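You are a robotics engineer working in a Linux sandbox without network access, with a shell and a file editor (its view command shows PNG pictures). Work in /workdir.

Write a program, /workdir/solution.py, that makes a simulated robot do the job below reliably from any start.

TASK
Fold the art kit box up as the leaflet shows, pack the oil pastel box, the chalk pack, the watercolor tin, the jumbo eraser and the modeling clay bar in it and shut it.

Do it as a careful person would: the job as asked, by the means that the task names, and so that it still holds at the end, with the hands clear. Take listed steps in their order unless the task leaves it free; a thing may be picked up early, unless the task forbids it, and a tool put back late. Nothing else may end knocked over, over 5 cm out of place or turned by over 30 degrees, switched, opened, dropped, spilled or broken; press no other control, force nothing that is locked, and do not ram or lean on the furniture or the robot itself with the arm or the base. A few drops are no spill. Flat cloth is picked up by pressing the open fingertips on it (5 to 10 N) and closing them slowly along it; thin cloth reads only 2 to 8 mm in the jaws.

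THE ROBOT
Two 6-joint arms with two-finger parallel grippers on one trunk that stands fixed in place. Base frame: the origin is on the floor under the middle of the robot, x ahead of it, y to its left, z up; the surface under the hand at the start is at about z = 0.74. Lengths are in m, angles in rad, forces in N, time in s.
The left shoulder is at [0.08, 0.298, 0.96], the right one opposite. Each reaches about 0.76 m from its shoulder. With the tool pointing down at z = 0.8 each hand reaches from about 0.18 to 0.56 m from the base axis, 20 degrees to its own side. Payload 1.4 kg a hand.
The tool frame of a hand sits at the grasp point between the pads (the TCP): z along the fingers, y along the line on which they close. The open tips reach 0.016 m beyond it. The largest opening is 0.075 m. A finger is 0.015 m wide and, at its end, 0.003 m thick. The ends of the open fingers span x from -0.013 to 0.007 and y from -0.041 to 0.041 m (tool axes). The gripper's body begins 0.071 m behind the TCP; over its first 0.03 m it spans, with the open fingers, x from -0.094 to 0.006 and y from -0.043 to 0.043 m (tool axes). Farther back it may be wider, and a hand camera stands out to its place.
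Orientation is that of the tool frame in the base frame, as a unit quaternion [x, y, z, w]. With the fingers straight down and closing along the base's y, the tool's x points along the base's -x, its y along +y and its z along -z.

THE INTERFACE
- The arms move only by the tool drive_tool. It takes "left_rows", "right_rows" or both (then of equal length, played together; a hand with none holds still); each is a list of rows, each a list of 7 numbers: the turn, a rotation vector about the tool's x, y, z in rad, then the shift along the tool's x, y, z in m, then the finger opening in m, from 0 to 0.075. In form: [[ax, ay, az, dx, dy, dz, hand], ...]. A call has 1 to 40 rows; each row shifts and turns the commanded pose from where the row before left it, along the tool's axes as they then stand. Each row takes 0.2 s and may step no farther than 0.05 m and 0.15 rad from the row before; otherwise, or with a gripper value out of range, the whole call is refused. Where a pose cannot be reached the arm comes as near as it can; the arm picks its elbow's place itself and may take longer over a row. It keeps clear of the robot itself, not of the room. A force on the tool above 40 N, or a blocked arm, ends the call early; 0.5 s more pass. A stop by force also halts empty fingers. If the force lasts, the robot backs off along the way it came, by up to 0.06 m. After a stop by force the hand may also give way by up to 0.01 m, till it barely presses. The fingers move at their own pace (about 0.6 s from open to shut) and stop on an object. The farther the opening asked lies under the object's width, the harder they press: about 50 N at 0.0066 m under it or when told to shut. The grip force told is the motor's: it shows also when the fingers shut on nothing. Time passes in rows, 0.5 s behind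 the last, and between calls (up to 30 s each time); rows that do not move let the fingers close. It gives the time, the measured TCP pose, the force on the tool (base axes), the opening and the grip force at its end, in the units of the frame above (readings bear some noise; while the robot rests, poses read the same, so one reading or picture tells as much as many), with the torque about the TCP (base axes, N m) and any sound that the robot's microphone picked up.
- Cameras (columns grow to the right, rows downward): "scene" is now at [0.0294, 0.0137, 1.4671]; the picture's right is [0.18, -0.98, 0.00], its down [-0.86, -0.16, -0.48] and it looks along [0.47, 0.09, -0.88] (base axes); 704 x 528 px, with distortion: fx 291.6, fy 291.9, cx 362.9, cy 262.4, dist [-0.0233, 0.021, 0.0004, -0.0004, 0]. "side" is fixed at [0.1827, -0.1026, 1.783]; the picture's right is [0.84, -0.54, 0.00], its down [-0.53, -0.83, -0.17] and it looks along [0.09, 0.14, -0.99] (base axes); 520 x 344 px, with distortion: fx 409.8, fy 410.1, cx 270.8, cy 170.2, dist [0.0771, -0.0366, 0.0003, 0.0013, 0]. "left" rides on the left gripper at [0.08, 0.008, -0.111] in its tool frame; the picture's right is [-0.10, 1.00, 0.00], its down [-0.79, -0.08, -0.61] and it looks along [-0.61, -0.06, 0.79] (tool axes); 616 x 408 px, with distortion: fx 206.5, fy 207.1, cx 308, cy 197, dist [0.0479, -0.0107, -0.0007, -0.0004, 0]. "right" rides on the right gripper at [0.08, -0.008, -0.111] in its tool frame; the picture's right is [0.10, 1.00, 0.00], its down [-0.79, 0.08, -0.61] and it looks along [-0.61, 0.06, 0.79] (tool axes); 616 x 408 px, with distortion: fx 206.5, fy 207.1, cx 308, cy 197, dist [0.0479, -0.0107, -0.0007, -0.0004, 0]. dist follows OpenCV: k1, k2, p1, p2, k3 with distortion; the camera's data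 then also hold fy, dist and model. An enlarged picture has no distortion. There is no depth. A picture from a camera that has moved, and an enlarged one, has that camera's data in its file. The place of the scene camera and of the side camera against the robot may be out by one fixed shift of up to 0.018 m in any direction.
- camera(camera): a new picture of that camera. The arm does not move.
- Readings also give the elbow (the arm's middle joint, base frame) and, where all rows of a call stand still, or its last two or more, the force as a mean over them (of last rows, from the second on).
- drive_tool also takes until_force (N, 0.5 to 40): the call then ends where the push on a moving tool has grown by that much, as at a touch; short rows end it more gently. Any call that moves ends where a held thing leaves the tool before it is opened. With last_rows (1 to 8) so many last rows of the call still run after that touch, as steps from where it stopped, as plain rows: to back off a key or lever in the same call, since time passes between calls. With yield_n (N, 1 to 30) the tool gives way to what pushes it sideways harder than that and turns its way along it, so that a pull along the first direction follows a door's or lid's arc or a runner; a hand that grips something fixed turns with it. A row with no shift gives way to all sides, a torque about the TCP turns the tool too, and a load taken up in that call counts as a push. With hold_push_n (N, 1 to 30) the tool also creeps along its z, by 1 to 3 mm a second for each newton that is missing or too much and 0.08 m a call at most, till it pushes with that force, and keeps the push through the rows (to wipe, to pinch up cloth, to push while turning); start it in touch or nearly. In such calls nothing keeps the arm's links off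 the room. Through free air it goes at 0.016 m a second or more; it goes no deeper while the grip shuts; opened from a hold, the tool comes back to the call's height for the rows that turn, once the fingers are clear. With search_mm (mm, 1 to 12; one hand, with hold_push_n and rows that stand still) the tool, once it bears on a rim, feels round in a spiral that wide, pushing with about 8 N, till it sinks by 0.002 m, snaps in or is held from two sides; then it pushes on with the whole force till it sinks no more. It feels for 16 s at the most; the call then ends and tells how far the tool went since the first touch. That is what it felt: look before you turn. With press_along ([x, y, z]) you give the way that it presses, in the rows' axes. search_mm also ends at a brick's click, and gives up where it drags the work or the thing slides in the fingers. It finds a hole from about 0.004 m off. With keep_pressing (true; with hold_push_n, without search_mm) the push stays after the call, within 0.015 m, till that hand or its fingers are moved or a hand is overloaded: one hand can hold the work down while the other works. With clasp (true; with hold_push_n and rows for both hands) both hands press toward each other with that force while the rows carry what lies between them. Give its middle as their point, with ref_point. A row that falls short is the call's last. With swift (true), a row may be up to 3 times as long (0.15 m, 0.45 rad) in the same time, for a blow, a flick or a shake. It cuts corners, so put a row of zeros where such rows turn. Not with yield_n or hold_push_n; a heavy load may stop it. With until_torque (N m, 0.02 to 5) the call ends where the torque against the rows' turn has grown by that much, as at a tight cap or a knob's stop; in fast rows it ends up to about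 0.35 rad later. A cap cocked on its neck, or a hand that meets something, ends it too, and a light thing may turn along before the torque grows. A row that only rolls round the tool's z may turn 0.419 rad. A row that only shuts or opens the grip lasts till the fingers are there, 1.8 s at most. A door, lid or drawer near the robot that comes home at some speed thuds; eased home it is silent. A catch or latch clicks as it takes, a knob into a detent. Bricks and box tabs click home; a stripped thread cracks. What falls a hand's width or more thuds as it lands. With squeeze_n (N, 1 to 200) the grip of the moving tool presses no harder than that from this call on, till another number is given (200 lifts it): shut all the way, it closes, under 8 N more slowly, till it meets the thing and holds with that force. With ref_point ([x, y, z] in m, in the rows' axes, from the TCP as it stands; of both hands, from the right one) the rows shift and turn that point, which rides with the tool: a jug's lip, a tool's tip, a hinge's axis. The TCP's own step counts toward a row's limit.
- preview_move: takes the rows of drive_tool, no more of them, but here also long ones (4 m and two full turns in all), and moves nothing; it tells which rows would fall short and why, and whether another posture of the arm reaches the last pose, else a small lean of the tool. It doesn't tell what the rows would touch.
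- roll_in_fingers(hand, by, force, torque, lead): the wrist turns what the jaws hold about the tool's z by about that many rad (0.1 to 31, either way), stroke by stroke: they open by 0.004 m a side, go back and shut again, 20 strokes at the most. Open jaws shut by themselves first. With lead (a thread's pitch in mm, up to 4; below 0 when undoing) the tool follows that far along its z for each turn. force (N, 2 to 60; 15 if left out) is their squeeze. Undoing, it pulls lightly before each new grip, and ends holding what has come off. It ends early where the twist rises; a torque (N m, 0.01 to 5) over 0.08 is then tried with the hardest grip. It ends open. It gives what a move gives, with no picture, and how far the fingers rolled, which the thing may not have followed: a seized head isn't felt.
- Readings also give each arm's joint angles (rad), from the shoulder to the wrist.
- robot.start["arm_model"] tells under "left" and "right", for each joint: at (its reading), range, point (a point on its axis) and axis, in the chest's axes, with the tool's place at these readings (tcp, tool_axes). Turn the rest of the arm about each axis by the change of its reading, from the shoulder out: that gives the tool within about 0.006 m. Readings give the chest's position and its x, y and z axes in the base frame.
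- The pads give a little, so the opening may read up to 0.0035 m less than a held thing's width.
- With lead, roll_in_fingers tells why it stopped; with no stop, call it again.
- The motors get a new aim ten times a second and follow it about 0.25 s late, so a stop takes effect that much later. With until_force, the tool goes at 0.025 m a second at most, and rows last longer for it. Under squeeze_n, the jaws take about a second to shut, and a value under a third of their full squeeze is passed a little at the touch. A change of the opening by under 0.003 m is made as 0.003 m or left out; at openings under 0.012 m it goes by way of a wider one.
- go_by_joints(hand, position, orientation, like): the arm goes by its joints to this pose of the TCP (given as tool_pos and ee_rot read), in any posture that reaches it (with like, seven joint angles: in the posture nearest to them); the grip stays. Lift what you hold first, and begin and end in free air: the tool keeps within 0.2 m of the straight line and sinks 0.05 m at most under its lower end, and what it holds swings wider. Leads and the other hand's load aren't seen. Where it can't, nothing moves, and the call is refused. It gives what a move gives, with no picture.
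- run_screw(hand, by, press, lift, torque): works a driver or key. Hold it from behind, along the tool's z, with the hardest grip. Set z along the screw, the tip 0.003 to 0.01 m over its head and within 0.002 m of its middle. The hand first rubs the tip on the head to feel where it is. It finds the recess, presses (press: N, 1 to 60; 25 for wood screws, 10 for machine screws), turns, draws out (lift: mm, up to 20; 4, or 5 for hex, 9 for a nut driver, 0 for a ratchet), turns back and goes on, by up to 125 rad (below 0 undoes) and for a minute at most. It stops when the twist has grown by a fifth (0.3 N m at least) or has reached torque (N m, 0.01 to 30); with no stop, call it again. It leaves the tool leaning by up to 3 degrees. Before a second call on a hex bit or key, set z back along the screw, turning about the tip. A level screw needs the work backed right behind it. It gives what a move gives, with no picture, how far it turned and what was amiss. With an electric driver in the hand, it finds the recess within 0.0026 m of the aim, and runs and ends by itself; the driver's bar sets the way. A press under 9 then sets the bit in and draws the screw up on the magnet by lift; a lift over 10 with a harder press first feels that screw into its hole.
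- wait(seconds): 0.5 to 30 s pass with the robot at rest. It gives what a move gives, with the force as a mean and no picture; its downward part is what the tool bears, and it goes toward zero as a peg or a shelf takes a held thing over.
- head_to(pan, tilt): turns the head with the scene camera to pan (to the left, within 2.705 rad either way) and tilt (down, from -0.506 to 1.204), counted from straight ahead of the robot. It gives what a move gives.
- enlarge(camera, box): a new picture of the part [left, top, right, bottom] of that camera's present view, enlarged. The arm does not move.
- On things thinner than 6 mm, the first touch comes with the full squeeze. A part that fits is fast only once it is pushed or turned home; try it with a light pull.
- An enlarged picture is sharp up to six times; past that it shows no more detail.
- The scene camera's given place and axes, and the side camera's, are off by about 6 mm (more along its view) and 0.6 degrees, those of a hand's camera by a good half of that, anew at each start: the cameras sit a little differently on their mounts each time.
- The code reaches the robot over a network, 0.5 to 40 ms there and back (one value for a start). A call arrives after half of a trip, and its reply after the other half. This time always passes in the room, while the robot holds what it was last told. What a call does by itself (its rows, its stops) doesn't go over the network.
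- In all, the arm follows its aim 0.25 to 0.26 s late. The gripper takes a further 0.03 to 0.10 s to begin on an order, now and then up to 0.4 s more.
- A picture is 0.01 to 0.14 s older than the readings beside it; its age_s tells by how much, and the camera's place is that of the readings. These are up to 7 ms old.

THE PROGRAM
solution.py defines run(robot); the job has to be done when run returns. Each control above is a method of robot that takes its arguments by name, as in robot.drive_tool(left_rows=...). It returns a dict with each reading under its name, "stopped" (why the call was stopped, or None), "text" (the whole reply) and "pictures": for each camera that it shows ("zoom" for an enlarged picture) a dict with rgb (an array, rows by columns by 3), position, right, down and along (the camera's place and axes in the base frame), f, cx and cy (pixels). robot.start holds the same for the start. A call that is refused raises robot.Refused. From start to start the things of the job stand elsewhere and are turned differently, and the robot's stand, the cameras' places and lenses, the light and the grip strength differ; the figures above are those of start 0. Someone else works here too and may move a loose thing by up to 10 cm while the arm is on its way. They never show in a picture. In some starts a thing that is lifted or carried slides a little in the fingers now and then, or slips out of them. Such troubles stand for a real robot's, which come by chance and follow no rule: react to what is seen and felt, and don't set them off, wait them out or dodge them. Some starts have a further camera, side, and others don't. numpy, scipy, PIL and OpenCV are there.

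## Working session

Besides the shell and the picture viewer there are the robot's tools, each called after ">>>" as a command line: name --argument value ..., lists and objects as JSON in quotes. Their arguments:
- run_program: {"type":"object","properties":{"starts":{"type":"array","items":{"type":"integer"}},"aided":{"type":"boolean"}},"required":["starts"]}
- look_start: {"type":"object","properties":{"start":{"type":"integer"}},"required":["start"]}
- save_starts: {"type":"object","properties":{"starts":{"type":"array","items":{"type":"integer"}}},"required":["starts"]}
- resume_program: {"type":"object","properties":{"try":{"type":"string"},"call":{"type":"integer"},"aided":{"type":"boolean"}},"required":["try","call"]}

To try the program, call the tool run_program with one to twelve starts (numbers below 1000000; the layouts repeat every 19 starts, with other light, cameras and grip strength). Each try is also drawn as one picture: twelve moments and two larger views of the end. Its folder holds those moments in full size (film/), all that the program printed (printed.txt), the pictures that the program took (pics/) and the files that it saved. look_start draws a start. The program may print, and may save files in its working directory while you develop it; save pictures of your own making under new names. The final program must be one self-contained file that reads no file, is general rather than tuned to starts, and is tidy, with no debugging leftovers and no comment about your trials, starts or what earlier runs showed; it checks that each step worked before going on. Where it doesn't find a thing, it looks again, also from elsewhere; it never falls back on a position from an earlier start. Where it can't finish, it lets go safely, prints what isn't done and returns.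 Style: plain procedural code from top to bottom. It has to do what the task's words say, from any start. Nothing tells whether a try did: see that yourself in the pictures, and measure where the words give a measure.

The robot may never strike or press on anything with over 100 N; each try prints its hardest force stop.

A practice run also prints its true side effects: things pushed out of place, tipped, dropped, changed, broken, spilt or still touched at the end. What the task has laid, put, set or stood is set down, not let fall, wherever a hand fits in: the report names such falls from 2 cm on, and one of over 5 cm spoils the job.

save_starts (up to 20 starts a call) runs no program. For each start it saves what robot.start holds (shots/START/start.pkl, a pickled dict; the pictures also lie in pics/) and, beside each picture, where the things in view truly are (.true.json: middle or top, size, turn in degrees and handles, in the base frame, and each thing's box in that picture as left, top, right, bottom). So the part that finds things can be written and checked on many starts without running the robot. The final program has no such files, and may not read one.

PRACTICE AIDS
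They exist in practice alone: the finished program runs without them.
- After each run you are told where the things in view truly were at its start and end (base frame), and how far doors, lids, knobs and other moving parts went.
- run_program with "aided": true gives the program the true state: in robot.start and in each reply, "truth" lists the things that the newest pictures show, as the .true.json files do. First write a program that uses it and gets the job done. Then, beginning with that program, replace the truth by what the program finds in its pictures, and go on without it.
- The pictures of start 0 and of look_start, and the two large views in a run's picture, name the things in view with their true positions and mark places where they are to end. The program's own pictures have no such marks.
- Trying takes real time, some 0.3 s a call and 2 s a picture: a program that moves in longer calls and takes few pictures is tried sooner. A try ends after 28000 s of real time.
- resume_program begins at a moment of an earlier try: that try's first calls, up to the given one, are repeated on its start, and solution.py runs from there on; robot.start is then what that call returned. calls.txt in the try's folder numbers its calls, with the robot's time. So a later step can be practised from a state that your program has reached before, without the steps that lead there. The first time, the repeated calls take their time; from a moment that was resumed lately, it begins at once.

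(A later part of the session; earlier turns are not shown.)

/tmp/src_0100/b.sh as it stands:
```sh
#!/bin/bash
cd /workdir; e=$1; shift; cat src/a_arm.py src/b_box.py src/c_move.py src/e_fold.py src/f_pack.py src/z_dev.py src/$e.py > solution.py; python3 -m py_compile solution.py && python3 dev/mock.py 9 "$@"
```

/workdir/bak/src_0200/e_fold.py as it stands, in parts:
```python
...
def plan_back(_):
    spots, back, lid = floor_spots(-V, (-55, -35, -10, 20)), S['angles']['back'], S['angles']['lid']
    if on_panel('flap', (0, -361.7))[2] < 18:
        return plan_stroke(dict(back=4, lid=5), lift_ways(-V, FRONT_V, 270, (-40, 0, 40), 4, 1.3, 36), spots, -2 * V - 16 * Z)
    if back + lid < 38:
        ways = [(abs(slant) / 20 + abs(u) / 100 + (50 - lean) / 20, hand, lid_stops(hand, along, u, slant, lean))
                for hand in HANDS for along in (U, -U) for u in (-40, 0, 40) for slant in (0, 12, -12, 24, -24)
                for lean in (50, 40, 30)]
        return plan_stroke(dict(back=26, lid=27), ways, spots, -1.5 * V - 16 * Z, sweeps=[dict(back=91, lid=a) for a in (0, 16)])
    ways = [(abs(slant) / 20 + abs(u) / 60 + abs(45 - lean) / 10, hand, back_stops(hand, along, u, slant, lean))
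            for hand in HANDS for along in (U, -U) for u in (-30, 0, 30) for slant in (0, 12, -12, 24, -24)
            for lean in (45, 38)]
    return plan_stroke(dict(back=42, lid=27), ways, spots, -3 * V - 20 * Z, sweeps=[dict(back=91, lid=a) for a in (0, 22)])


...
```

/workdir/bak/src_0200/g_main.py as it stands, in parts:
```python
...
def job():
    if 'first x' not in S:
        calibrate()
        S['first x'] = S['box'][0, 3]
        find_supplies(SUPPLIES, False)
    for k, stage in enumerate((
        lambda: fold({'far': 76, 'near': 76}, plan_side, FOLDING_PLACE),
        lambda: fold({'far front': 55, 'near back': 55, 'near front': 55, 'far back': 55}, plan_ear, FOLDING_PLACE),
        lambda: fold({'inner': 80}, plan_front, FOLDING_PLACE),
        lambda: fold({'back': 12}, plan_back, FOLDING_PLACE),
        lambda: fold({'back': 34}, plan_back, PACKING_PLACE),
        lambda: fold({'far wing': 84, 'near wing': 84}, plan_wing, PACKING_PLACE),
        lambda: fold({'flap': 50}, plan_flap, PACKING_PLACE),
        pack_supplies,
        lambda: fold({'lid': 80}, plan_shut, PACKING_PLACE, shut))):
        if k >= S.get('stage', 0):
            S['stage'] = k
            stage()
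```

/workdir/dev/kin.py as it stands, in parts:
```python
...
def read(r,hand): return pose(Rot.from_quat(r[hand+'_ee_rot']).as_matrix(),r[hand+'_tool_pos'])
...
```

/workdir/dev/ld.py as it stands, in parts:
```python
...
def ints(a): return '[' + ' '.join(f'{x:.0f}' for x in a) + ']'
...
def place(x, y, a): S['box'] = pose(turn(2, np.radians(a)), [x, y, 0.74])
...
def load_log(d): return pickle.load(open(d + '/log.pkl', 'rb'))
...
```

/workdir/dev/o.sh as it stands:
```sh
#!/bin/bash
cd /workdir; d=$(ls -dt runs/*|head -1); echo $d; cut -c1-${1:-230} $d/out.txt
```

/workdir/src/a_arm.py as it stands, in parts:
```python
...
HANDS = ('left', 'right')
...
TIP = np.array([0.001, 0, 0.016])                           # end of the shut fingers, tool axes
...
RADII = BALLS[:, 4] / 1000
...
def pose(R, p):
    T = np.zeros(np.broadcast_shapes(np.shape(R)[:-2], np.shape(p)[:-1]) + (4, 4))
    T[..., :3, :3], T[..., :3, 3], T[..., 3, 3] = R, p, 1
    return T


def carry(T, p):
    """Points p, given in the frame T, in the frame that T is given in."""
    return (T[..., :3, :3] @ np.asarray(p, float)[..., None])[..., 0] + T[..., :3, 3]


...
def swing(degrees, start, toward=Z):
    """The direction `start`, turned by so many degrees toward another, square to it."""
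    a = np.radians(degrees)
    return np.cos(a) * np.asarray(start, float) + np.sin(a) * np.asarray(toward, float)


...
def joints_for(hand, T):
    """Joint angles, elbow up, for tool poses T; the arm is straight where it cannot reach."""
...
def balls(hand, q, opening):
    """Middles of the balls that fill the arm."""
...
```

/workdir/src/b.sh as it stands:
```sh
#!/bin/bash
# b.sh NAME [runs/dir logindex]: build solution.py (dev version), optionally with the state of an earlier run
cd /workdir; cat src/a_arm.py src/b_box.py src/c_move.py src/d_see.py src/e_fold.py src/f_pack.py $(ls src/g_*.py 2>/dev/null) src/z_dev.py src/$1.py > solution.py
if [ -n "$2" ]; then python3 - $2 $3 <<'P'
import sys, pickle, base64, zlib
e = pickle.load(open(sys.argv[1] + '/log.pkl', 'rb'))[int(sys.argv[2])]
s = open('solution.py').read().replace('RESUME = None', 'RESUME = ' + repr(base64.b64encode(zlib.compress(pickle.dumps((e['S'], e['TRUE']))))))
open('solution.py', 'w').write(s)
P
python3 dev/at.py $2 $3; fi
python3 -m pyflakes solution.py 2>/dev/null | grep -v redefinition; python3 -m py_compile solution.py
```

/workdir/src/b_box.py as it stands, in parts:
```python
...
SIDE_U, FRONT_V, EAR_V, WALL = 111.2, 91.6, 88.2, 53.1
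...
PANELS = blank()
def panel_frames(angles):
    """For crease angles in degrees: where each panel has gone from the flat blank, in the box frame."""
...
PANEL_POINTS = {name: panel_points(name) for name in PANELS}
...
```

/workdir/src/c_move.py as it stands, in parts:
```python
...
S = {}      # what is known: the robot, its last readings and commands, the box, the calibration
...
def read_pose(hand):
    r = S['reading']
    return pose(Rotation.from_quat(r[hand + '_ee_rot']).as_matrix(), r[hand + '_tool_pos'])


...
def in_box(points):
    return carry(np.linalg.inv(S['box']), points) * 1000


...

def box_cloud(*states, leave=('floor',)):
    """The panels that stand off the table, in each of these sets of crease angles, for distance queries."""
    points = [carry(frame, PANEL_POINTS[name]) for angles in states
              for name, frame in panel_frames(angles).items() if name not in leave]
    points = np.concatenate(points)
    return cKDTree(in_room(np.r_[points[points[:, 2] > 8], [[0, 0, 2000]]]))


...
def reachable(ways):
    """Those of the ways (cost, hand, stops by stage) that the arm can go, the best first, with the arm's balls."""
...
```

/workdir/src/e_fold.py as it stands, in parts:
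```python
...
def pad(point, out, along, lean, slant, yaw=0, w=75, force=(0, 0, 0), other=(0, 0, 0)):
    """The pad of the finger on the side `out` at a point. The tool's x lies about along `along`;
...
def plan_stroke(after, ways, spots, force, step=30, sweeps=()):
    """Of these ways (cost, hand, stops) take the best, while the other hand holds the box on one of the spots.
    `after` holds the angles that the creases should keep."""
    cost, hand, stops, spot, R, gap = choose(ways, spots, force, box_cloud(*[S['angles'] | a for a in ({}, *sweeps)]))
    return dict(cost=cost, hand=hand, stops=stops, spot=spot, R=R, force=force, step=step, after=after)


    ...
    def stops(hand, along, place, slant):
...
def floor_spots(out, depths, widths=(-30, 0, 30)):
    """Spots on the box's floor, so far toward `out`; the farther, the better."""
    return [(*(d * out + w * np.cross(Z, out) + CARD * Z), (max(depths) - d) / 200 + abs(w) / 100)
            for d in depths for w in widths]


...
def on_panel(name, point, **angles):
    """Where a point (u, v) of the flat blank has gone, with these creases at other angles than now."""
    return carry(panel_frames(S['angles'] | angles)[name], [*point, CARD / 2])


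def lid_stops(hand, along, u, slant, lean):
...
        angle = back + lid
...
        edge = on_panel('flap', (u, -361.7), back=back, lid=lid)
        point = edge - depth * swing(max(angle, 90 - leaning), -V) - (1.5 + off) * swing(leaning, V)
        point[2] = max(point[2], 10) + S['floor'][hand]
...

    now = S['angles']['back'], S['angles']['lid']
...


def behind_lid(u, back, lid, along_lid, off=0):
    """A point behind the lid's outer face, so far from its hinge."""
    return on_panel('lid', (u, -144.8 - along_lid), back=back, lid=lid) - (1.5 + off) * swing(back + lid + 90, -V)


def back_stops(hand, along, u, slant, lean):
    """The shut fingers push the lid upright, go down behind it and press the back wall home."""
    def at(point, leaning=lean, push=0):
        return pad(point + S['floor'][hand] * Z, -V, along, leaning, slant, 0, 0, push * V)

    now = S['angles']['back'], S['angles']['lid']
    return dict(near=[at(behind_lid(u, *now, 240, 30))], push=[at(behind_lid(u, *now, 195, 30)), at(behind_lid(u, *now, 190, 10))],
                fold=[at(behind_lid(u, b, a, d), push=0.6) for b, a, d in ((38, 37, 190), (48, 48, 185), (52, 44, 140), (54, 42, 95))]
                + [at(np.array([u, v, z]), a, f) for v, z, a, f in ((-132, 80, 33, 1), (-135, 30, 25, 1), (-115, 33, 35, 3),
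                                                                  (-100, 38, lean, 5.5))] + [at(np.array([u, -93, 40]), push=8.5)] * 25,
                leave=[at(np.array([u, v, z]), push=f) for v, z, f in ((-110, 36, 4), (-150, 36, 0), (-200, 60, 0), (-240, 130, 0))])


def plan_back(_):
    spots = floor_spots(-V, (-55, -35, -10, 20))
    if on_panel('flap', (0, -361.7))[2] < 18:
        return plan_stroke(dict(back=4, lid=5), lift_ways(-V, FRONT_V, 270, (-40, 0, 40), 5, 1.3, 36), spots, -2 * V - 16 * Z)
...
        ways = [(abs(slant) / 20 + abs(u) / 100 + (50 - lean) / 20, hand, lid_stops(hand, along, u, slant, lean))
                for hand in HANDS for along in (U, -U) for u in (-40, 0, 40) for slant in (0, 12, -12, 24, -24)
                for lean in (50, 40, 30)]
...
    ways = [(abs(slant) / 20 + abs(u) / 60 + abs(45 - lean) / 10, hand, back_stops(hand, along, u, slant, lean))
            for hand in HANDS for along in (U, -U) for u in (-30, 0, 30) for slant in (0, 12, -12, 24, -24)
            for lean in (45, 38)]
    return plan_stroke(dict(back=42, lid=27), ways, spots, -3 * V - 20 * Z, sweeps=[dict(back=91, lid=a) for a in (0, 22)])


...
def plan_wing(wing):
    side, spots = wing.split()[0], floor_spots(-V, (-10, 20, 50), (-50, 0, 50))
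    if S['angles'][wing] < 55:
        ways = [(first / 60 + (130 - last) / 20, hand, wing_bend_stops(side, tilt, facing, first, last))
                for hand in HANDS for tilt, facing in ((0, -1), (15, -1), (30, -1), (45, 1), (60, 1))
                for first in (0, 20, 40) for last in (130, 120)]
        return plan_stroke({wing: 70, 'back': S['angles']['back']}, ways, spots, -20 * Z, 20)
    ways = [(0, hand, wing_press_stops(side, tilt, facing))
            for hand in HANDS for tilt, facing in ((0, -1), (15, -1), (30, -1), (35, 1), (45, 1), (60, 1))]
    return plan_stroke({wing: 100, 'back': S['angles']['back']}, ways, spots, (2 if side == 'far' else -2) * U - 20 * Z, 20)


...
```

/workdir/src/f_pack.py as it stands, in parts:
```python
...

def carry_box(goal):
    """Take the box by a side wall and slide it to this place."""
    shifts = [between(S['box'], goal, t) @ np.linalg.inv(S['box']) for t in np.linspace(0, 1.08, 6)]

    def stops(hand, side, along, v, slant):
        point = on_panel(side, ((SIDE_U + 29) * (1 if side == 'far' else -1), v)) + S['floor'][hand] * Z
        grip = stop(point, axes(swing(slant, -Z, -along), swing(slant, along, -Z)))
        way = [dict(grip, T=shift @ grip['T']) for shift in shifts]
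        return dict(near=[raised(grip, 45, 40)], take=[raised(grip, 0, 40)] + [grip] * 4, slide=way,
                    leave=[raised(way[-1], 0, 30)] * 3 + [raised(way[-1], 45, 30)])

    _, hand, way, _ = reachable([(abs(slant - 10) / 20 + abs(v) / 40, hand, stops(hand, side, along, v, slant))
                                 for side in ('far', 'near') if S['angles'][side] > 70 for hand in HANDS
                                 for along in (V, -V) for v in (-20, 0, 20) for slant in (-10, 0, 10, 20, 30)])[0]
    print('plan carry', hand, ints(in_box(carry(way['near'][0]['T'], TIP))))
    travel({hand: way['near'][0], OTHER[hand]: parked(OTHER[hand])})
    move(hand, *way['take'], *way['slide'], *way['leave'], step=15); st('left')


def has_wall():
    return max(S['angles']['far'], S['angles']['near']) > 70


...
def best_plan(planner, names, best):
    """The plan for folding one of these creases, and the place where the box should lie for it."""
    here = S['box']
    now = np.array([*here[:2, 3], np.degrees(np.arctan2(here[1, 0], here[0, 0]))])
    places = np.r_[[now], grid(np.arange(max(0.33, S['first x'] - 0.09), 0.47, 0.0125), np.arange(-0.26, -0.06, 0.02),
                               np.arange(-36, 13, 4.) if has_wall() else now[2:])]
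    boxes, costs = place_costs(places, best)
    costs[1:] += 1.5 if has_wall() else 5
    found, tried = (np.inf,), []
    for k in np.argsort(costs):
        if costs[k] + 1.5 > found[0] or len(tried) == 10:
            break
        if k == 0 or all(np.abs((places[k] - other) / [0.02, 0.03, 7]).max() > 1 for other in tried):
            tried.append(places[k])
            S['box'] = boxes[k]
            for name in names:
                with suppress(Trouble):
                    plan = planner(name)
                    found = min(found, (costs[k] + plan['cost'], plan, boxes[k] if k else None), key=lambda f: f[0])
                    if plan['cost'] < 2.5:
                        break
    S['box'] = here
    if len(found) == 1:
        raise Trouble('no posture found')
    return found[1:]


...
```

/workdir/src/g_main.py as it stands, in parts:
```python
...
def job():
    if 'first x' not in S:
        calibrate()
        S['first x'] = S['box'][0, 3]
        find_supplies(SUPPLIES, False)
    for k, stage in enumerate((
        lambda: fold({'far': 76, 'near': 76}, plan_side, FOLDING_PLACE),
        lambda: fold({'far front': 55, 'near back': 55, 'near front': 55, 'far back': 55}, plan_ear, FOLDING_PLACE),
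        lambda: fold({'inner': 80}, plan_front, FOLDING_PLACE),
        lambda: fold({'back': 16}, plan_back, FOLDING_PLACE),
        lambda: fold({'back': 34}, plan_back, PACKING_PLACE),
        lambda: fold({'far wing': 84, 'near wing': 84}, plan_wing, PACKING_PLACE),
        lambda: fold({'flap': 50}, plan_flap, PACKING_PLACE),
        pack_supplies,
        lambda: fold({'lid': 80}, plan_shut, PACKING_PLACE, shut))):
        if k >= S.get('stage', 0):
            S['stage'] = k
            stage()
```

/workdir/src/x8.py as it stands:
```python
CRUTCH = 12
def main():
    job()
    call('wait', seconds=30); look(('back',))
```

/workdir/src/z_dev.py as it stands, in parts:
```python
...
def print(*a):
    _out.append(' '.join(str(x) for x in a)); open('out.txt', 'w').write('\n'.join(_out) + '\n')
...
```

```bash
cd /workdir/src; python3 - <<'P'
s=open('e_fold.py').read()
a=s.index('def lid_stops'); b=s.index('def behind_lid')
s=s[:a]+'''def lid_stops(hand, along, u, slant, lean):
    """A pad goes under the flap and bends the lid up; then the jaws take the flap and draw the back wall after it."""
    def at(back, lid, w=75, push=0, pull=0, off=0, depth=26):
        angle = back + lid
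        leaning = np.interp(angle, [20, 64, 90], [lean, 27, 4])
        edge = on_panel('flap', (u, -361.7), back=back, lid=lid)
        point = edge - depth * swing(max(angle, 90 - leaning), -V) - (1.5 + off) * swing(leaning, V)
        point[2] = max(point[2], 10) + S['floor'][hand]
        return pad(point, -V, along, leaning, slant, 0, w, push * swing(angle + 90, -V) + pull * swing(angle, -V))

    now = S['angles']['back'], S['angles']['lid']
    return dict(near=[at(*now, off=22, depth=-20)], push=[at(*now, off=22), at(*now, off=5)],
                fold=[at(*state, push=1.2) for state in np.linspace([now[0], now[1] + 8, 75], [8, 56, 30], 7)]
                + [at(8, 56, 0, 1)] * 4 + [at(*state, 0, 1, 5) for state in np.linspace([14, 52], [66, 24], 5)]
                + [at(66, 24, 0, 1, 5)] * 8,
                leave=[at(50, 26, 0, 0.3, 1), at(32, 28, 0)] + [at(32, 28, 50, off=22)] * 2 + [at(32, 28, 50, off=22, depth=-25)])


'''+s[b:]
s=s.replace("    if back + lid < 38:\n","    if back < 16:\n")
s=s.replace("return plan_stroke(dict(back=26, lid=27), ways, spots, -1.5 * V - 16 * Z, sweeps=[dict(back=91, lid=a) for a in (0, 16)])",
 "return plan_stroke(dict(back=30, lid=27), ways, floor_spots(-V, (-10, 15, 40)), -20 * Z, sweeps=[dict(back=80, lid=12)])")
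s=s.replace("spots, back, lid = floor_spots(-V, (-55, -35, -10, 20)), S['angles']['back'], S['angles']['lid']","spots = floor_spots(-V, (-55, -35, -10, 20))").replace("    if back < 16:\n","    if S['angles']['back'] < 16:\n")
open('e_fold.py','w').write(s)
s=open('g_main.py').read()
s=s.replace("fold({'back': 12}, plan_back","fold({'back': 16}, plan_back")
open('g_main.py','w').write(s)
P
cd /workdir; cat > /tmp/t2.py <<'P'
exec(open('/workdir/dev/ld.py').read())
for st in ((0,5),(0,28),(12,3)):
  for pl in ((0.397,-0.119,-7),(0.405,-0.1,-8),(0.42,-0.15,-8),(0.38,-0.08,-16),(0.37,-0.2,0)):
    place(*pl); S['angles'].update(back=st[0],lid=st[1]); t=time.time()
    try: p=plan_back(0); print(st,pl,round(p['cost'],2),p['hand'],p['spot'],round(time.time()-t,1))
    except Trouble as e: print(st,pl,e)
P
python3 /tmp/t2.py; src/b.sh x8 runs/087_start9 12
```

```text
(0, 5) (0.397, -0.119, -7) 2.13 right [ 0. 10.  3.] 2.5
(0, 5) (0.405, -0.1, -8) 1.73 right [ 0. 10.  3.] 3.3
(0, 5) (0.42, -0.15, -8) 3.27 right [-30.  10.   3.] 2.8
(0, 5) (0.38, -0.08, -16) 1.91 right [  0. -15.   3.] 3.3
(0, 5) (0.37, -0.2, 0) no posture found
(0, 28) (0.397, -0.119, -7) 2.28 right [ 0. 10.  3.] 2.6
(0, 28) (0.405, -0.1, -8) 1.73 right [ 0. 10.  3.] 2.7
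(0, 28) (0.42, -0.15, -8) 3.17 right [-30.  10.   3.] 2.3
(0, 28) (0.38, -0.08, -16) 0.9 right [  0. -15.   3.] 3.5
(0, 28) (0.37, -0.2, 0) no posture found
(12, 3) (0.397, -0.119, -7) 2.28 right [ 0. 10.  3.] 3.0
(12, 3) (0.405, -0.1, -8) 2.01 right [ 0. 10.  3.] 2.8
(12, 3) (0.42, -0.15, -8) 3.27 right [-30.  10.   3.] 2.9
(12, 3) (0.38, -0.08, -16) 1.68 right [  0. -15.   3.] 3.1
(12, 3) (0.37, -0.2, 0) no posture found
log 12 enlarge None -> call ['410', '529.5', 's', 'enlarge']
```

>>> resume_program --try "087_start9" --call 410 --aided true

```text
start 9: the program ran to its end; ended at 792 s after 178 calls; force stops 1, the hardest at 40 N; side effects: none; picture: runs/088_start9/film.png
truly, at the start (base frame, m): art kit box middle [0.394, -0.123, 0.741], turned 172.0 degrees; oil pastel box middle [0.494, 0.243, 0.754], turned -76.0 degrees; art kit box inside top [0.394, -0.125, 0.743], turned 172.0 degrees; chalk pack middle [0.416, 0.239, 0.755], turned -80.0 degrees; watercolor tin middle [0.347, 0.213, 0.753], turned -76.0 degrees; jumbo eraser middle [0.281, 0.212, 0.754], turned -80.0 degrees; modeling clay bar middle [0.227, 0.188, 0.755], turned -76.0 degrees; art kit box right side middle [0.257, -0.105, 0.741], turned to 0.0 degrees (shut 90.0, open 0.0); art kit box right front ear middle [0.273, 0.012, 0.741], turned to -0.0 degrees (shut 90.0, open 0.0); art kit box front wall middle [0.41, -0.006, 0.741], turned to -0.0 degrees (shut 90.0, open 0.0); art kit box wall top middle [0.414, 0.024, 0.741], turned to -0.0 degrees (shut 90.0, open 0.0); supplies mat middle [0.366, 0.223, 0.742], turned -78.0 degrees; art kit box right back ear middle [0.242, -0.221, 0.741], turned to 0.0 degrees (shut 90.0, open 0.0); art kit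 box inner wall middle [0.418, 0.053, 0.741], turned to -0.0 degrees (shut 90.0, open 0.0); art kit box back wall middle [0.378, -0.24, 0.741], turned to -0.0 degrees (shut 90.0, open 0.0); art kit box left front ear middle [0.546, -0.025, 0.741], turned to -0.0 degrees (shut 90.0, open 0.0)
truly, at the end (base frame, m): art kit box middle [0.4, -0.085, 0.741], turned 150.0 degrees; oil pastel box middle [0.494, 0.243, 0.754], turned -76.0 degrees; art kit box inside top [0.399, -0.086, 0.743], turned 150.0 degrees; chalk pack middle [0.416, 0.239, 0.755], turned -80.0 degrees; watercolor tin middle [0.347, 0.213, 0.753], turned -76.0 degrees; jumbo eraser middle [0.281, 0.212, 0.754], turned -80.0 degrees; modeling clay bar middle [0.227, 0.188, 0.755], turned -76.0 degrees; art kit box lid flap middle [0.267, -0.315, 0.914], turned to -1.4 degrees (shut 90.0, open 0.0); art kit box left lid wing middle [0.399, -0.294, 0.848], turned to 98.2 degrees (shut 90.0, open 0.0); supplies mat middle [0.366, 0.223, 0.742], turned -78.0 degrees; art kit box lid middle [0.302, -0.254, 0.832], turned to 20.6 degrees (shut 90.0, open 0.0); art kit box right front ear middle [0.373, 0.033, 0.768], turned to 89.6 degrees (shut 90.0, open 0.0); art kit box right lid wing middle [0.191, -0.191, 0.835], turned to 0.8 degrees (shut 90.0, open 0.0); art kit box wall top middle [0.444, -0.008, 0.795], turned to 81.1 degrees (shut 90.0, open 0.0); art kit box left back ear middle [0.426, -0.205, 0.768], turned to 84.0 degrees (shut 90.0, open 0.0); art kit box front wall middle [0.446, -0.006, 0.768], turned to 89.5 degrees (shut 90.0, open 0.0)
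truly, parts that move: art kit box right side turns from 90 (shut) to 0 (open) degrees: 0 at the start, 0 to 90.4 on the way, 89.3 at the end; art kit box right front ear turns from 90 (shut) to 0 (open) degrees: -0 at the start, -0 to 89.6 on the way, 89.6 at the end; art kit box front wall turns from 90 (shut) to 0 (open) degrees: -0 at the start, -0 to 89.5 on the way, 89.5 at the end; art kit box wall top turns from 90 (shut) to 0 (open) degrees: -0 at the start, -0 to 81.1 on the way, 81.1 at the end; art kit box right back ear turns from 90 (shut) to 0 (open) degrees: 0 at the start, 0 to 88.3 on the way, 84.2 at the end; art kit box inner wall turns from 90 (shut) to 0 (open) degrees: -0 at the start, -0 to 98.3 on the way, 98 at the end; art kit box back wall turns from 90 (shut) to 0 (open) degrees: -0 at the start, -0 to 70 on the way, 28.5 at the end; art kit box left front ear turns from 90 (shut) to 0 (open) degrees: -0 at the start, -0 to 89.9 on the way, 89.6 at the end
```

```bash
cd /workdir; dev/o.sh 200 | grep -v "^plan" | head -150
```

```text
runs/088_start9
== 529.5 back {'back': 30, 'lid': 27}
3 push |l [-5 11 3] e[-5 1 -0] F[0 0 -20] w0 |r [4 -352 8] e[4 -3 -3] F[-1 0 2] w75 |box [0 -4 1] -7 0 lid=5
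4 fold |l [-5 11 3] e[-5 1 0] F[0 0 -19] w0 |box [0 -5 1] -8 0 far=89 near=90 back=50 flap=-6
6 off |l [-7 14 3] e[-7 4 -10] F[-1 0 4] w0 |box [0 -5 1] -7 0 flap=1
look 0 @10 m0.94 0.398 -0.118 -6 back=14(15) lid=23(21) far_front=98(90) near_front=82(90) | err [-0 1] -0.4
== 556.1 back {'back': 30, 'lid': 27}
13 push |l [-6 11 4] e[-6 1 0] F[0 0 -20] w0 |r [2 -306 116] e[2 1 -3] F[-1 -1 5] w75 |box [1 -5 1] -7 0 far_back=83 back=15 lid=21
14 fold |l [-7 9 4] e[-7 -1 1] F[0 0 -20] w0 |box [-0 -6 2] -8 0 back=67 lid=23 flap=-3
16 off |l [-5 11 7] e[-5 1 -6] F[-0 0 3] w0 |box [1 -7 1] -7 0 flap=1
look 1 @20 m0.92 0.399 -0.120 -6 back=24(24) lid=24(23) far_front=98(90) near_front=82(90) | err [1 0] -0.2
== 583.9 back move
22 left |r [104 -1 72] e[-0 0 -4] F[-1 0 3] w30 |box [-1 19 1] -22 0 far=90 back=15
look 2 @27 m0.92 0.401 -0.097 -21 back=16(15) far_front=100(90) far_back=77(83) near_front=83(90) near_back=88(84) | err [1 1] -0.7
== 600.7 back {'back': 30, 'lid': 27}
30 push |l [-9 -16 3] e[-9 -1 -0] F[0 1 -18] w0 |r [-2 -305 117] e[-2 1 -4] F[-0 -2 4] w75 |box [1 -4 1] -22 0 lid=22
31 fold |l [-9 -16 3] e[-9 -1 -0] F[0 1 -18] w0 |box [2 -5 1] -22 0 near_back=88 back=70 lid=19 flap=-2
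33 off |l [-6 -16 9] e[-6 -1 -4] F[-0 0 2] w0 |box [2 -5 1] -22 0 far=89 near_back=84 back=28 flap=1
look 3 @37 m0.87 0.401 -0.097 -21 back=27(28) lid=24(22) far_front=100(90) far_back=77(83) near_front=82(90) | err [0 1] -0.4
== 631.8 back {'back': 42, 'lid': 27}
40 push |l [-5 7 3] e[-5 -3 -0] F[0 -2 -18] w0 |r [1 -267 161] e[1 1 -6] F[-1 -2 3] w0 |box [2 -5 1] -22 0 lid=22
trouble: stopped in row 16 (right hand): the force on the tool passed its limit at 40 N (the readings are from after the stop); the commanded pose is now the measured one
look 4 @47 m0.84 0.406 -0.065 -16 back=25(40) far_front=100(90) far_back=77(85) near_front=82(90) | err [1 1] -0.4 CRUTCH
== 655.7 far wing {'far wing': 70, 'back': 39.7}
50 push |l [-5 -55 4] e[-5 -5 1] F[0 0 -20] w0 |r [134 -188 154] e[-0 3 2] F[-0 -1 -0] w50 |box [2 -4 1] -17 0 back=26
51 fold |l [-5 -55 4] e[-5 -5 1] F[0 0 -20] w0 |r [90 -172 163] e[0 1 1] F[0 -0 -1] w0 |box [2 -4 1] -17 0 
53 off |l [-7 -52 4] e[-7 -2 -10] F[-1 0 3] w0 |box [2 -4 1] -17 0 
look 5 @57 m0.85 0.406 -0.064 -16 back=25(26) far_wing=-1(0) far_front=100(90) far_back=77(83) near_front=82(90) | err [1 2] -0.2
== 687.0 far wing move
59 left |r [111 -40 77] e[-2 2 1] F[0 -0 -0] w30 |box [-0 -22 1] -27 0 far_back=84 back=25
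look 6 @63 m0.88 0.401 -0.080 -27 far_front=100(90) far_back=77(84) near_front=82(90) | err [1 1] -0.8
== 705.1 far wing {'far wing': 70, 'back': np.float64(24.427608462412703)}
66 push |l [-5 -56 4] e[-5 -6 1] F[0 1 -20] w0 |r [132 -226 119] e[-2 3 -1] F[-1 -2 1] w50 |box [2 -4 1] -27 0 
67 fold |l [-6 -56 4] e[-6 -6 1] F[0 1 -20] w0 |r [95 -210 136] e[2 1 0] F[-1 -1 1] w2 |box [2 -4 1] -28 0 back=28 lid=20 far_wing=120 flap=-4
69 off |l [-7 -53 5] e[-7 -3 -8] F[-1 0 2] w0 |r [116 -245 179] e[-0 1 1] F[0 -0 0] w36 |box [2 -4 1] -28 0 far_wing=66 flap=-1
look 7 @73 m0.84 0.400 -0.079 -27 back=27(28) far_wing=66(66) far_front=100(90) far_back=77(84) near_front=82(90) | err [0 2] -0.3
== 734.2 far wing {'far wing': 100, 'back': np.float64(26.598054054760784)}
76 push |l [-2 -56 5] e[-2 -6 1] F[2 0 -20] w0 |r [132 -204 142] e[-1 2 -3] F[-0 -1 1] w52 |box [2 -5 1] -28 0 
77 fold |l [-4 -56 4] e[-4 -6 1] F[3 0 -21] w0 |r [88 -227 129] e[3 -2 1] F[-1 1 -1] w5 |box [2 -5 1] -30 0 lid=21 far_wing=172
79 off |l [-6 -53 7] e[-6 -3 -6] F[0 -0 1] w0 |box [2 -5 1] -30 0 far_wing=98
look 8 @83 m0.86 0.400 -0.080 -29 back=28(28) far_wing=98(98) far_front=100(90) far_back=77(84) near_front=82(90) | err [0 2] -0.4
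trouble: no posture found
look 9 @87 m0.85 0.401 -0.080 -29 far_front=100(90) far_back=77(84) near_front=82(90) | err [0 2] -0.4
trouble: no posture found
look 10 @91 m0.84 0.401 -0.080 -29 far_front=100(90) far_back=77(84) near_front=82(90) | err [0 2] -0.4
trouble: no posture found
look 11 @95 m0.84 0.401 -0.081 -29 far_front=100(90) far_back=77(84) near_front=82(90) | err [1 1] -0.5
trouble: no posture found
look 12 @99 m0.85 0.401 -0.081 -29 far_front=100(90) far_back=77(84) near_front=82(90) | err [1 1] -0.6
trouble: no posture found
look 13 @103 m0.85 0.401 -0.081 -29 far_front=100(90) far_back=77(84) near_front=82(90) | err [2 1] -0.6
trouble: no posture found
look 14 @107 m0.85 0.400 -0.081 -29 far_front=100(90) far_back=77(84) near_front=81(90) | err [1 0] -0.7
trouble: no posture found
look 15 @111 m0.85 0.401 -0.081 -29 far_front=100(90) far_back=78(84) near_front=81(90) | err [1 0] -0.6
trouble: no posture found
look 16 @115 m0.86 0.401 -0.081 -29 far_front=100(90) far_back=78(84) near_front=81(90) | err [1 1] -0.6
TROUBLE 115 could not fold: far wing, near wing
end t 792.2
box 0.400 -0.085 -30 far=90 near=89 far_front=90 near_front=90 far_back=84 near_back=84 front=90 top=81 inner=98 back=28 lid=21 far_wing=98 flap=-1 {'kit': '[400 -85]', 'pastel': '[494 243]', 'chalk':
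```

```bash
cd /workdir; grep -E "^plan" runs/088_start9/out.txt | cut -c1-200; python3 - <<'P'
exec(open('/workdir/dev/ld.py').read())
L=load_log('runs/088_start9')
for i in range(38,45):
    e=L[i]; S.update(L[i-1]['S']); r=e['r']; S['reading']=r
    print(i,e['name'],{k:len(v) for k,v in e['kw'].items() if 'rows' in k},r['time'],(r['stopped'] or '')[:60],'F',r['right_force'],'tip',ints(in_box(carry(read_pose('right'),TIP))),'L',ints(in_box(carry(read_pose('left'),TIP))), np.round(joints_for('right',read_pose('right')),2))
    print('    ',{t['name'][12:]:t.get('now') or t['centre'] for t in r.get('truth',[]) if t['name'] in ('art kit box','art kit box lid','art kit box back wall')})
print(L[41]['r']['text'][:900])
P
ls runs/088_start9 runs/088_start9/pics | head -40
```

```text
plan 2.35 right [-5 -363 44] [[-0.98, -0.0, -0.21], [0.16, 0.64, -0.75]] [ 0. 10.  3.] [[-0.76, 0.6, -0.26], [0.14, -0.24, -0.96]]
plan 2.35 right [-4 -317 168] [[-0.98, 0.0, -0.21], [0.17, 0.58, -0.8]] [ 0. 10.  3.] [[-0.76, 0.6, -0.26], [0.14, -0.24, -0.96]]
plan carry right [112 0 76]
plan 1.27 right [0 -320 169] [[-1.0, 0.0, 0.0], [0.0, 0.66, -0.75]] [  0. -15.   3.] [[-0.19, 0.9, -0.4], [-0.0, -0.41, -0.91]]
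plan 1.44 right [0 -315 193] [[-1.0, -0.0, 0.0], [0.0, 0.71, -0.71]] [ 0. 10.  3.] [[-0.99, -0.03, -0.13], [0.14, -0.24, -0.96]]
plan 1.51 right [134 -214 198] [[-1.0, -0.0, 0.0], [-0.0, 0.45, -0.89]] [  0. -50.   3.] [[0.18, 0.95, -0.27], [-0.0, -0.28, -0.96]]
plan carry right [112 0 76]
plan 1.5 right [134 -262 157] [[-1.0, -0.0, 0.0], [0.0, 0.67, -0.74]] [  0. -50.   3.] [[-0.96, 0.0, -0.28], [0.28, 0.0, -0.96]]
plan 0.87 right [151 -256 161] [[-1.0, 0.0, 0.0], [0.0, 0.67, -0.74]] [  0. -50.   3.] [[-0.48, 0.83, -0.28], [0.14, -0.24, -0.96]]
38 drive_tool {'right_rows': 20, 'left_rows': 20} 639.2  F [0.4, -0.2, 2.2] tip [-1 -315 193] L [-3 4 12] [-0.82  0.34  1.81  1.4   0.84 -0.58]
     {'': [0.401, -0.102, 0.741]}
39 drive_tool {'left_rows': 12} 642.2  F [0.4, -0.6, 1.5] tip [-1 -315 193] L [-7 6 0] [-0.82  0.34  1.81  1.4   0.84 -0.58]
     {'': [0.401, -0.102, 0.741]}
40 drive_tool {'right_rows': 3, 'left_rows': 3} 643.3  F [1.4, -4.5, -1.3] tip [-1 -268 165] L [-7 1 2] [-0.67  0.28  1.99  1.15  0.8  -0.4 ]
     {'': [0.401, -0.102, 0.741], 'lid': 22.2}
41 drive_tool {'right_rows': 40} 647.0 stopped in row 16 (right hand): the force on the tool passed F [0.5, -0.7, -0.7] tip [2 -140 48] L [-5 1 6] [-0.09  0.39  2.24  0.36  1.09  0.34]
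     {'': [0.401, -0.102, 0.741], 'back wall': 49.1, 'lid': 34.4}
42 drive_tool {'left_rows': 6} 648.9  F [0.1, -0.8, -1.0] tip [2 -140 48] L [-19 11 49] [-0.09  0.39  2.24  0.35  1.09  0.34]
     {'': [0.403, -0.08, 0.741], 'lid': 31.8, 'back wall': 41.1}
43 drive_tool {'right_rows': 6} 650.9  F [-1.5, 1.3, -2.8] tip [0 -158 100] L [-19 12 49] [-0.15  0.23  2.19  0.59  1.08  0.27]
     {'': [0.404, -0.075, 0.741], 'lid': 31.0, 'back wall': 39.7}
44 drive_tool {'left_rows': 21, 'right_rows': 21} 655.7  F [-1.7, 3.5, -2.3] tip [78 -398 263] L [-200 341 270] [-0.75  0.23  1.41  1.43  1.12 -1.23]
     {'': [0.406, -0.07, 0.741], 'lid': 22.3}
time: 647.0
left_tool_pos: [0.3975, -0.0903, 0.7615]
left_ee_rot: [0.185, 0.974, -0.116, 0.053]
left_force: [0.2, 0.9, 2.2]
left_moment: [-0.1, 0.02, -0.01]
left_gripper_width: 0.0
left_grasp_force: 43.2
left_joint angles: [0.78, 1.138, 0.0, 0.953, 0.831, 1.438, 0.419]
left_elbow: [0.2439, 0.1171, 1.0709]
right_tool_pos: [0.351, -0.2352, 0.8018]
right_ee_rot: [0.189, 0.95, 0.244, 0.045]
right_force: [0.5, -0.7, -0.7]
right_moment: [0.05, -0.01, -0.01]
right_gripper_width: 0.0
right_grasp_force: 0.0
right_joint angles: [-0.087, 0.386, 0.0, 2.244, 0.354, 1.093, 0.346]
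right_elbow: [0.1788, -0.3101, 1.2049]
right joints allow a turn about the tool's z of: [1.745, -2.443]
chest position: [0.0001, 0.0, 0.96]
chest axes: [[1.0, 0.0, 0.0], [0.0, 1.0, 0.0], [0.0, 0.0, 1.0]]
head pan, tilt: [-0.152, 1.122]
stops so far: 1, the hardest at 40 N
stopped in row 16 (right hand): the force on the tool 
runs/088_start9:
calls.txt
film
film.png
log.pkl
looks.pkl
out.txt
pics
printed.txt
solution.py
views.pkl

runs/088_start9/pics:
456_zoom.json
456_zoom.png
472_zoom.json
472_zoom.png
473_zoom.json
473_zoom.png
474_zoom.json
474_zoom.png
490_zoom.json
490_zoom.png
491_zoom.json
491_zoom.png
492_zoom.json
492_zoom.png
500_zoom.json
500_zoom.png
501_zoom.json
501_zoom.png
502_zoom.json
502_zoom.png
503_zoom.json
503_zoom.png
519_zoom.json
519_zoom.png
520_zoom.json
520_zoom.png
521_zoom.json
```

```bash
cd /workdir/src; python3 - <<'P'
s=open('e_fold.py').read()
a=s.index('def back_stops'); b=s.index('def plan_back')
s=s[:a]+'''def back_stops(hand, along, u, slant, lean):
    """The shut fingers come in low under the lid, wedge the back wall up and press it home."""
    def at(v, z, push=0, leaning=lean):
        return pad([u, v, z + S['floor'][hand]], -V, along, leaning, slant, 0, 0, push * V)

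    now = S['angles']['back'], S['angles']['lid']
    low = np.clip(WALL * np.sin(np.radians(now[0])) - 9, 7, 16)
    return dict(near=[at(*behind_lid(u, *now, 240, 30)[1:])], push=[at(*behind_lid(u, *now, 190, 40)[1:]), at(-195, 35)],
                fold=[at(-175, low + 3, 0.5), at(-155, low, 1), at(-135, low, 2), at(-120, low + 6, 4), at(-108, 30, 5.5),
                      at(-100, 36, 6.5)] + [at(-93, 40, 8.5)] * 32,
                leave=[at(-110, 34, 4), at(-150, 30), at(-205, 60), at(-250, 130)])


'''+s[b:]
s=s.replace("at(*state, 0, 1, 5) for state","at(*state, 0, 1, 8) for state").replace("[at(66, 24, 0, 1, 5)] * 8","[at(66, 24, 0, 1, 8)] * 12")
s=s.replace("ways, floor_spots(-V, (-10, 15, 40)), -20 * Z,","ways, floor_spots(-V, (-5, 15, 40)), -22 * Z,")
s=s.replace("if S['angles']['back'] < 16:","if S['angles']['back'] < 13:")
open('e_fold.py','w').write(s)
s=open('g_main.py').read()
s=s.replace("fold({'back': 16}, plan_back","fold({'back': 13}, plan_back")
open('g_main.py','w').write(s)
P
sed -i 's/CRUTCH = 12/CRUTCH = 0/' x8.py
cd /workdir; cat > /tmp/t2.py <<'P'
exec(open('/workdir/dev/ld.py').read())
def c(f,*a):
    try: p=f(*a); return f"{p['cost']:4.1f}{p['hand'][0]}"
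    except Trouble as e: return '  -  '
st=eval(sys.argv[1])
for a in (-28,-16,-4):
  for x in (0.38,0.41,0.44):
    row=[]
    for y in (-0.07,-0.12):
      place(x,y,a); S['angles'].update({'back':st[0],'lid':st[1],'near wing':0,'far wing':0})
      r=[c(plan_wing,'near wing'),c(plan_wing,'far wing')]
      S['angles'].update({'near wing':66,'far wing':66}); r+=[c(plan_wing,'near wing'),c(plan_wing,'far wing')]
      if st[0]<35: S['angles'].update({'back':22,'lid':22}); r+=[c(plan_back,0)]
      row.append(f"y{y} "+' '.join(r))
    print(st,a,x,' | '.join(row),flush=True)
P
(python3 /tmp/t2.py "(42,24)" > /tmp/a.txt &  python3 /tmp/t2.py "(33,20)" > /tmp/b.txt; wait); cat /tmp/a.txt /tmp/b.txt
```

```text
(42, 24) -28 0.38 y-0.07  1.8r  0.8r  1.8r  0.7r | y-0.12  2.4r  1.1r  2.5r  1.0r
(42, 24) -28 0.41 y-0.07  0.9r  0.9r  1.4r  0.8r | y-0.12  1.4r  1.4r  2.0r  1.1r
(42, 24) -28 0.44 y-0.07  1.1r  1.1r  1.3r  0.9r | y-0.12  1.6r  1.5r  1.8r  1.4r
(42, 24) -16 0.38 y-0.07  0.9r  1.0r  1.7r  0.8r | y-0.12  2.0r  2.0r  2.5r  2.0r
(42, 24) -16 0.41 y-0.07  1.3r  1.2r  1.1r  2.0r | y-0.12  1.8r   -    1.6r   -  
(42, 24) -16 0.44 y-0.07  1.5r   -    1.4r   -   | y-0.12  2.0r   -    1.8r   -  
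(42, 24) -4 0.38 y-0.07  1.3r   -    1.0r   -   | y-0.12  1.8r   -    1.3r   -  
(42, 24) -4 0.41 y-0.07  1.7r   -    1.1r   -   | y-0.12  2.7r   -    1.7r   -  
(42, 24) -4 0.44 y-0.07  2.2r   -    1.3r   -   | y-0.12   -     -    1.8r   -  
(33, 20) -28 0.38 y-0.07   -    0.8r   -    0.7r  2.0r | y-0.12   -    1.9r   -    1.0r  2.7r
(33, 20) -28 0.41 y-0.07   -    0.9r   -    0.8r  1.5r | y-0.12   -    1.9r   -    1.1r  1.6r
(33, 20) -28 0.44 y-0.07  1.8r  1.1r   -    0.9r  1.1r | y-0.12  2.2r  2.0r   -    1.4r  1.4r
(33, 20) -16 0.38 y-0.07   -    1.9r   -    0.8r  0.9r | y-0.12   -     -     -    2.1r  2.0r
(33, 20) -16 0.41 y-0.07  1.6r  1.8r   -    1.1r  1.0r | y-0.12  2.4r   -     -     -    1.7r
(33, 20) -16 0.44 y-0.07  1.8r  2.3r  2.4r   -    1.0r | y-0.12  2.3r   -    2.2r   -    1.8r
(33, 20) -4 0.38 y-0.07  2.9r   -    2.1r   -    1.9r | y-0.12  2.5r   -    2.3r   -    2.9r
(33, 20) -4 0.41 y-0.07   -     -    1.1r   -    2.1r | y-0.12  2.3r   -    1.7r   -    3.0r
(33, 20) -4 0.44 y-0.07   -     -    1.3r   -    2.2r | y-0.12  2.8r   -    1.8r   -    3.1r
```

```bash
cd /workdir/src; python3 - <<'P'
s=open('c_move.py').read()
s=s.replace('''def box_cloud(*states, leave=('floor',)):
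    """The panels that stand off the table, in each of these sets of crease angles, for distance queries."""
    points = [carry(frame, PANEL_POINTS[name]) for angles in states
              for name, frame in panel_frames(angles).items() if name not in leave]''','''def box_cloud(*states, names=PANELS):
    """These panels where they stand off the table, in each set of crease angles, for distance queries."""
    points = [carry(frame, PANEL_POINTS[name]) for angles in states
              for name, frame in panel_frames(angles).items() if name in names]''')
open('c_move.py','w').write(s)
s=open('f_pack.py').read()
s=s.replace('''    _, hand, way, _ = reachable([(abs(slant - 10) / 20 + abs(v) / 40, hand, stops(hand, side, along, v, slant))
                                 for side in ('far', 'near') if S['angles'][side] > 70 for hand in HANDS
                                 for along in (V, -V) for v in (-20, 0, 20) for slant in (-10, 0, 10, 20, 30)])[0]
''','''    def with_lid(cost, hand, stops, c):
        ends = np.array([c[0, 1], carry(np.linalg.inv(shifts[-1]), c[0, -2])])
        return cost + 200 * max(0.015 - (lid.query(ends)[0] - RADII).min(), 0)

    lid = box_cloud(S['angles'], names=('lid', 'flap', 'far wing', 'near wing'))
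    ways = reachable([(abs(slant - 10) / 20 + abs(v) / 40, hand, stops(hand, side, along, v, slant))
                      for side in ('far', 'near') if S['angles'][side] > 70 for hand in HANDS
                      for along in (V, -V) for v in (-20, 0, 20) for slant in (-10, 0, 10, 20, 30)])
    _, hand, way, _ = min(ways, key=lambda way: with_lid(*way))
''')
s=s.replace("if costs[k] + 1.5 > found[0] or len(tried) == 10:","if costs[k] + 1.5 > found[0] or len(tried) >= (10 if found[0] < np.inf else 40):")
open('f_pack.py','w').write(s)
s=open('e_fold.py').read()
s=s.replace('''    side, spots = wing.split()[0], floor_spots(-V, (-10, 20, 50), (-50, 0, 50))
''','''    side, spots = wing.split()[0], floor_spots(-V, (-10, 20, 50), (-50, 0, 50))
    if S['angles']['back'] < 30:
        return plan_back('back')
''')
open('e_fold.py','w').write(s)
P
cd /workdir; cat > /tmp/t3.py <<'P'
exec(open('/workdir/dev/ld.py').read())
L=load_log('runs/088_start9'); S.update(L[20]['S']); goal=L[27]['S']['box']
src=open('/workdir/src/f_pack.py').read()
src=src[src.index('def carry_box'):src.index('def has_wall')]
src=src[:src.index("    _, hand, way, _ = min")]+"    for w in ways[:12]: print(round(w[0],2), round(with_lid(*w),2), w[1], ints(in_box(carry(w[2]['near'][0]['T'],TIP))), (S['box'][:3, :3].T @ w[2]['near'][0]['T'][:3, [0, 2]]).T.round(2).tolist())\n"
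exec(src); carry_box(goal)
P
python3 /tmp/t3.py;  src/b.sh x8 runs/087_start9 12
```

```text
0.0 0.0 right [112 0 76] [[0.0, -0.98, -0.17], [0.0, 0.17, -0.98]]
0.0 0.0 left [-111 0 76] [[-0.0, 0.98, -0.17], [-0.0, -0.17, -0.98]]
0.0 0.0 right [-111 0 76] [[0.0, -0.98, -0.17], [0.0, 0.17, -0.98]]
0.5 0.5 right [112 -20 76] [[0.0, -0.98, -0.17], [0.0, 0.17, -0.98]]
0.5 0.5 right [112 0 76] [[0.0, -1.0, 0.0], [0.0, 0.0, -1.0]]
0.5 0.5 right [112 0 76] [[0.0, -0.94, -0.34], [-0.0, 0.34, -0.94]]
0.5 0.5 right [112 20 76] [[0.0, -0.98, -0.17], [0.0, 0.17, -0.98]]
0.5 0.5 left [-111 -20 76] [[-0.0, 0.98, -0.17], [-0.0, -0.17, -0.98]]
0.5 0.5 left [-111 0 76] [[-0.0, 1.0, 0.0], [0.0, 0.0, -1.0]]
0.5 0.5 left [-111 0 76] [[-0.0, 0.94, -0.34], [0.0, -0.34, -0.94]]
0.5 0.5 left [-111 20 76] [[-0.0, 0.98, -0.17], [-0.0, -0.17, -0.98]]
0.5 0.5 right [-111 -20 76] [[0.0, -0.98, -0.17], [0.0, 0.17, -0.98]]
log 12 enlarge None -> call ['410', '529.5', 's', 'enlarge']
```

```bash
cd /workdir; cat > /tmp/t3.py <<'P'
exec(open('/workdir/dev/ld.py').read())
L=load_log('runs/088_start9')
for i in range(17,25):
    e=L[i]; S.update(L[i-1]['S']); r=e['r']
    print(i,e['name'],r.get('time'),{t['name'][12:]:t.get('now') or t['centre'] for t in r.get('truth',[]) if t['name'] in ('art kit box','art kit box lid','art kit box back wall')})
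    if 'right_rows' in e['kw']:
        lid = box_cloud(dict(S['angles'],back=24,lid=23), names=('lid', 'flap', 'far wing', 'near wing'))
        T=S['told']['right']; out=[]
        for row in e['kw']['right_rows']:
            T=T@pose(Rotation.from_rotvec(row[:3]).as_matrix(),row[3:6]); c=balls('right',joints_for('right',T),row[6]); d=lid.query(c)[0]-RADII
            out.append(f"{d.min()*1000:.0f}:{d.argmin()}")
        print('   ',' '.join(out))
P
python3 /tmp/t3.py
```

```text
17 drive_tool 583.9 {'': [0.398, -0.125, 0.741], 'lid': 23.2, 'back wall': 24.2}
    42:28 42:28 42:28 63:28 63:28 63:28 64:28 67:28 70:28 75:0 80:0 85:0 91:0 98:0 105:0 112:0 120:0 128:0 128:0
18 enlarge None {'': [0.398, -0.125, 0.741], 'lid': 23.2, 'back wall': 24.2}
19 enlarge None {'': [0.398, -0.125, 0.741], 'lid': 23.2, 'back wall': 24.2}
20 enlarge None {'': [0.398, -0.125, 0.741], 'lid': 23.2, 'back wall': 24.2}
21 drive_tool 591.0 {'': [0.398, -0.125, 0.741], 'back wall': 24.2}
    126:0 96:0 81:0 67:0 55:0 49:28 69:28 85:0 98:0 113:0 125:27 108:11 97:11 114:27 118:27 122:27 131:27 119:11
22 drive_tool 596.5 {'': [0.4, -0.101, 0.741], 'back wall': 15.2}
    103:11 95:11 88:11 80:11 80:11 80:11 80:11 80:11 80:11 81:11 86:11 88:11 90:11 94:11 94:11 94:11 94:11 105:11 113:11 121:11 128:11
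23 drive_tool 600.7 {'': [0.4, -0.101, 0.741], 'lid': 21.6, 'back wall': 15.2}
    57:27 48:27 44:27 45:27 45:27 56:27 63:27 68:27 72:27 77:27 80:27 88:27 94:27 101:27 107:27 113:27 118:27 118:27
24 enlarge None {'': [0.4, -0.101, 0.741], 'lid': 21.6, 'back wall': 15.2}
```

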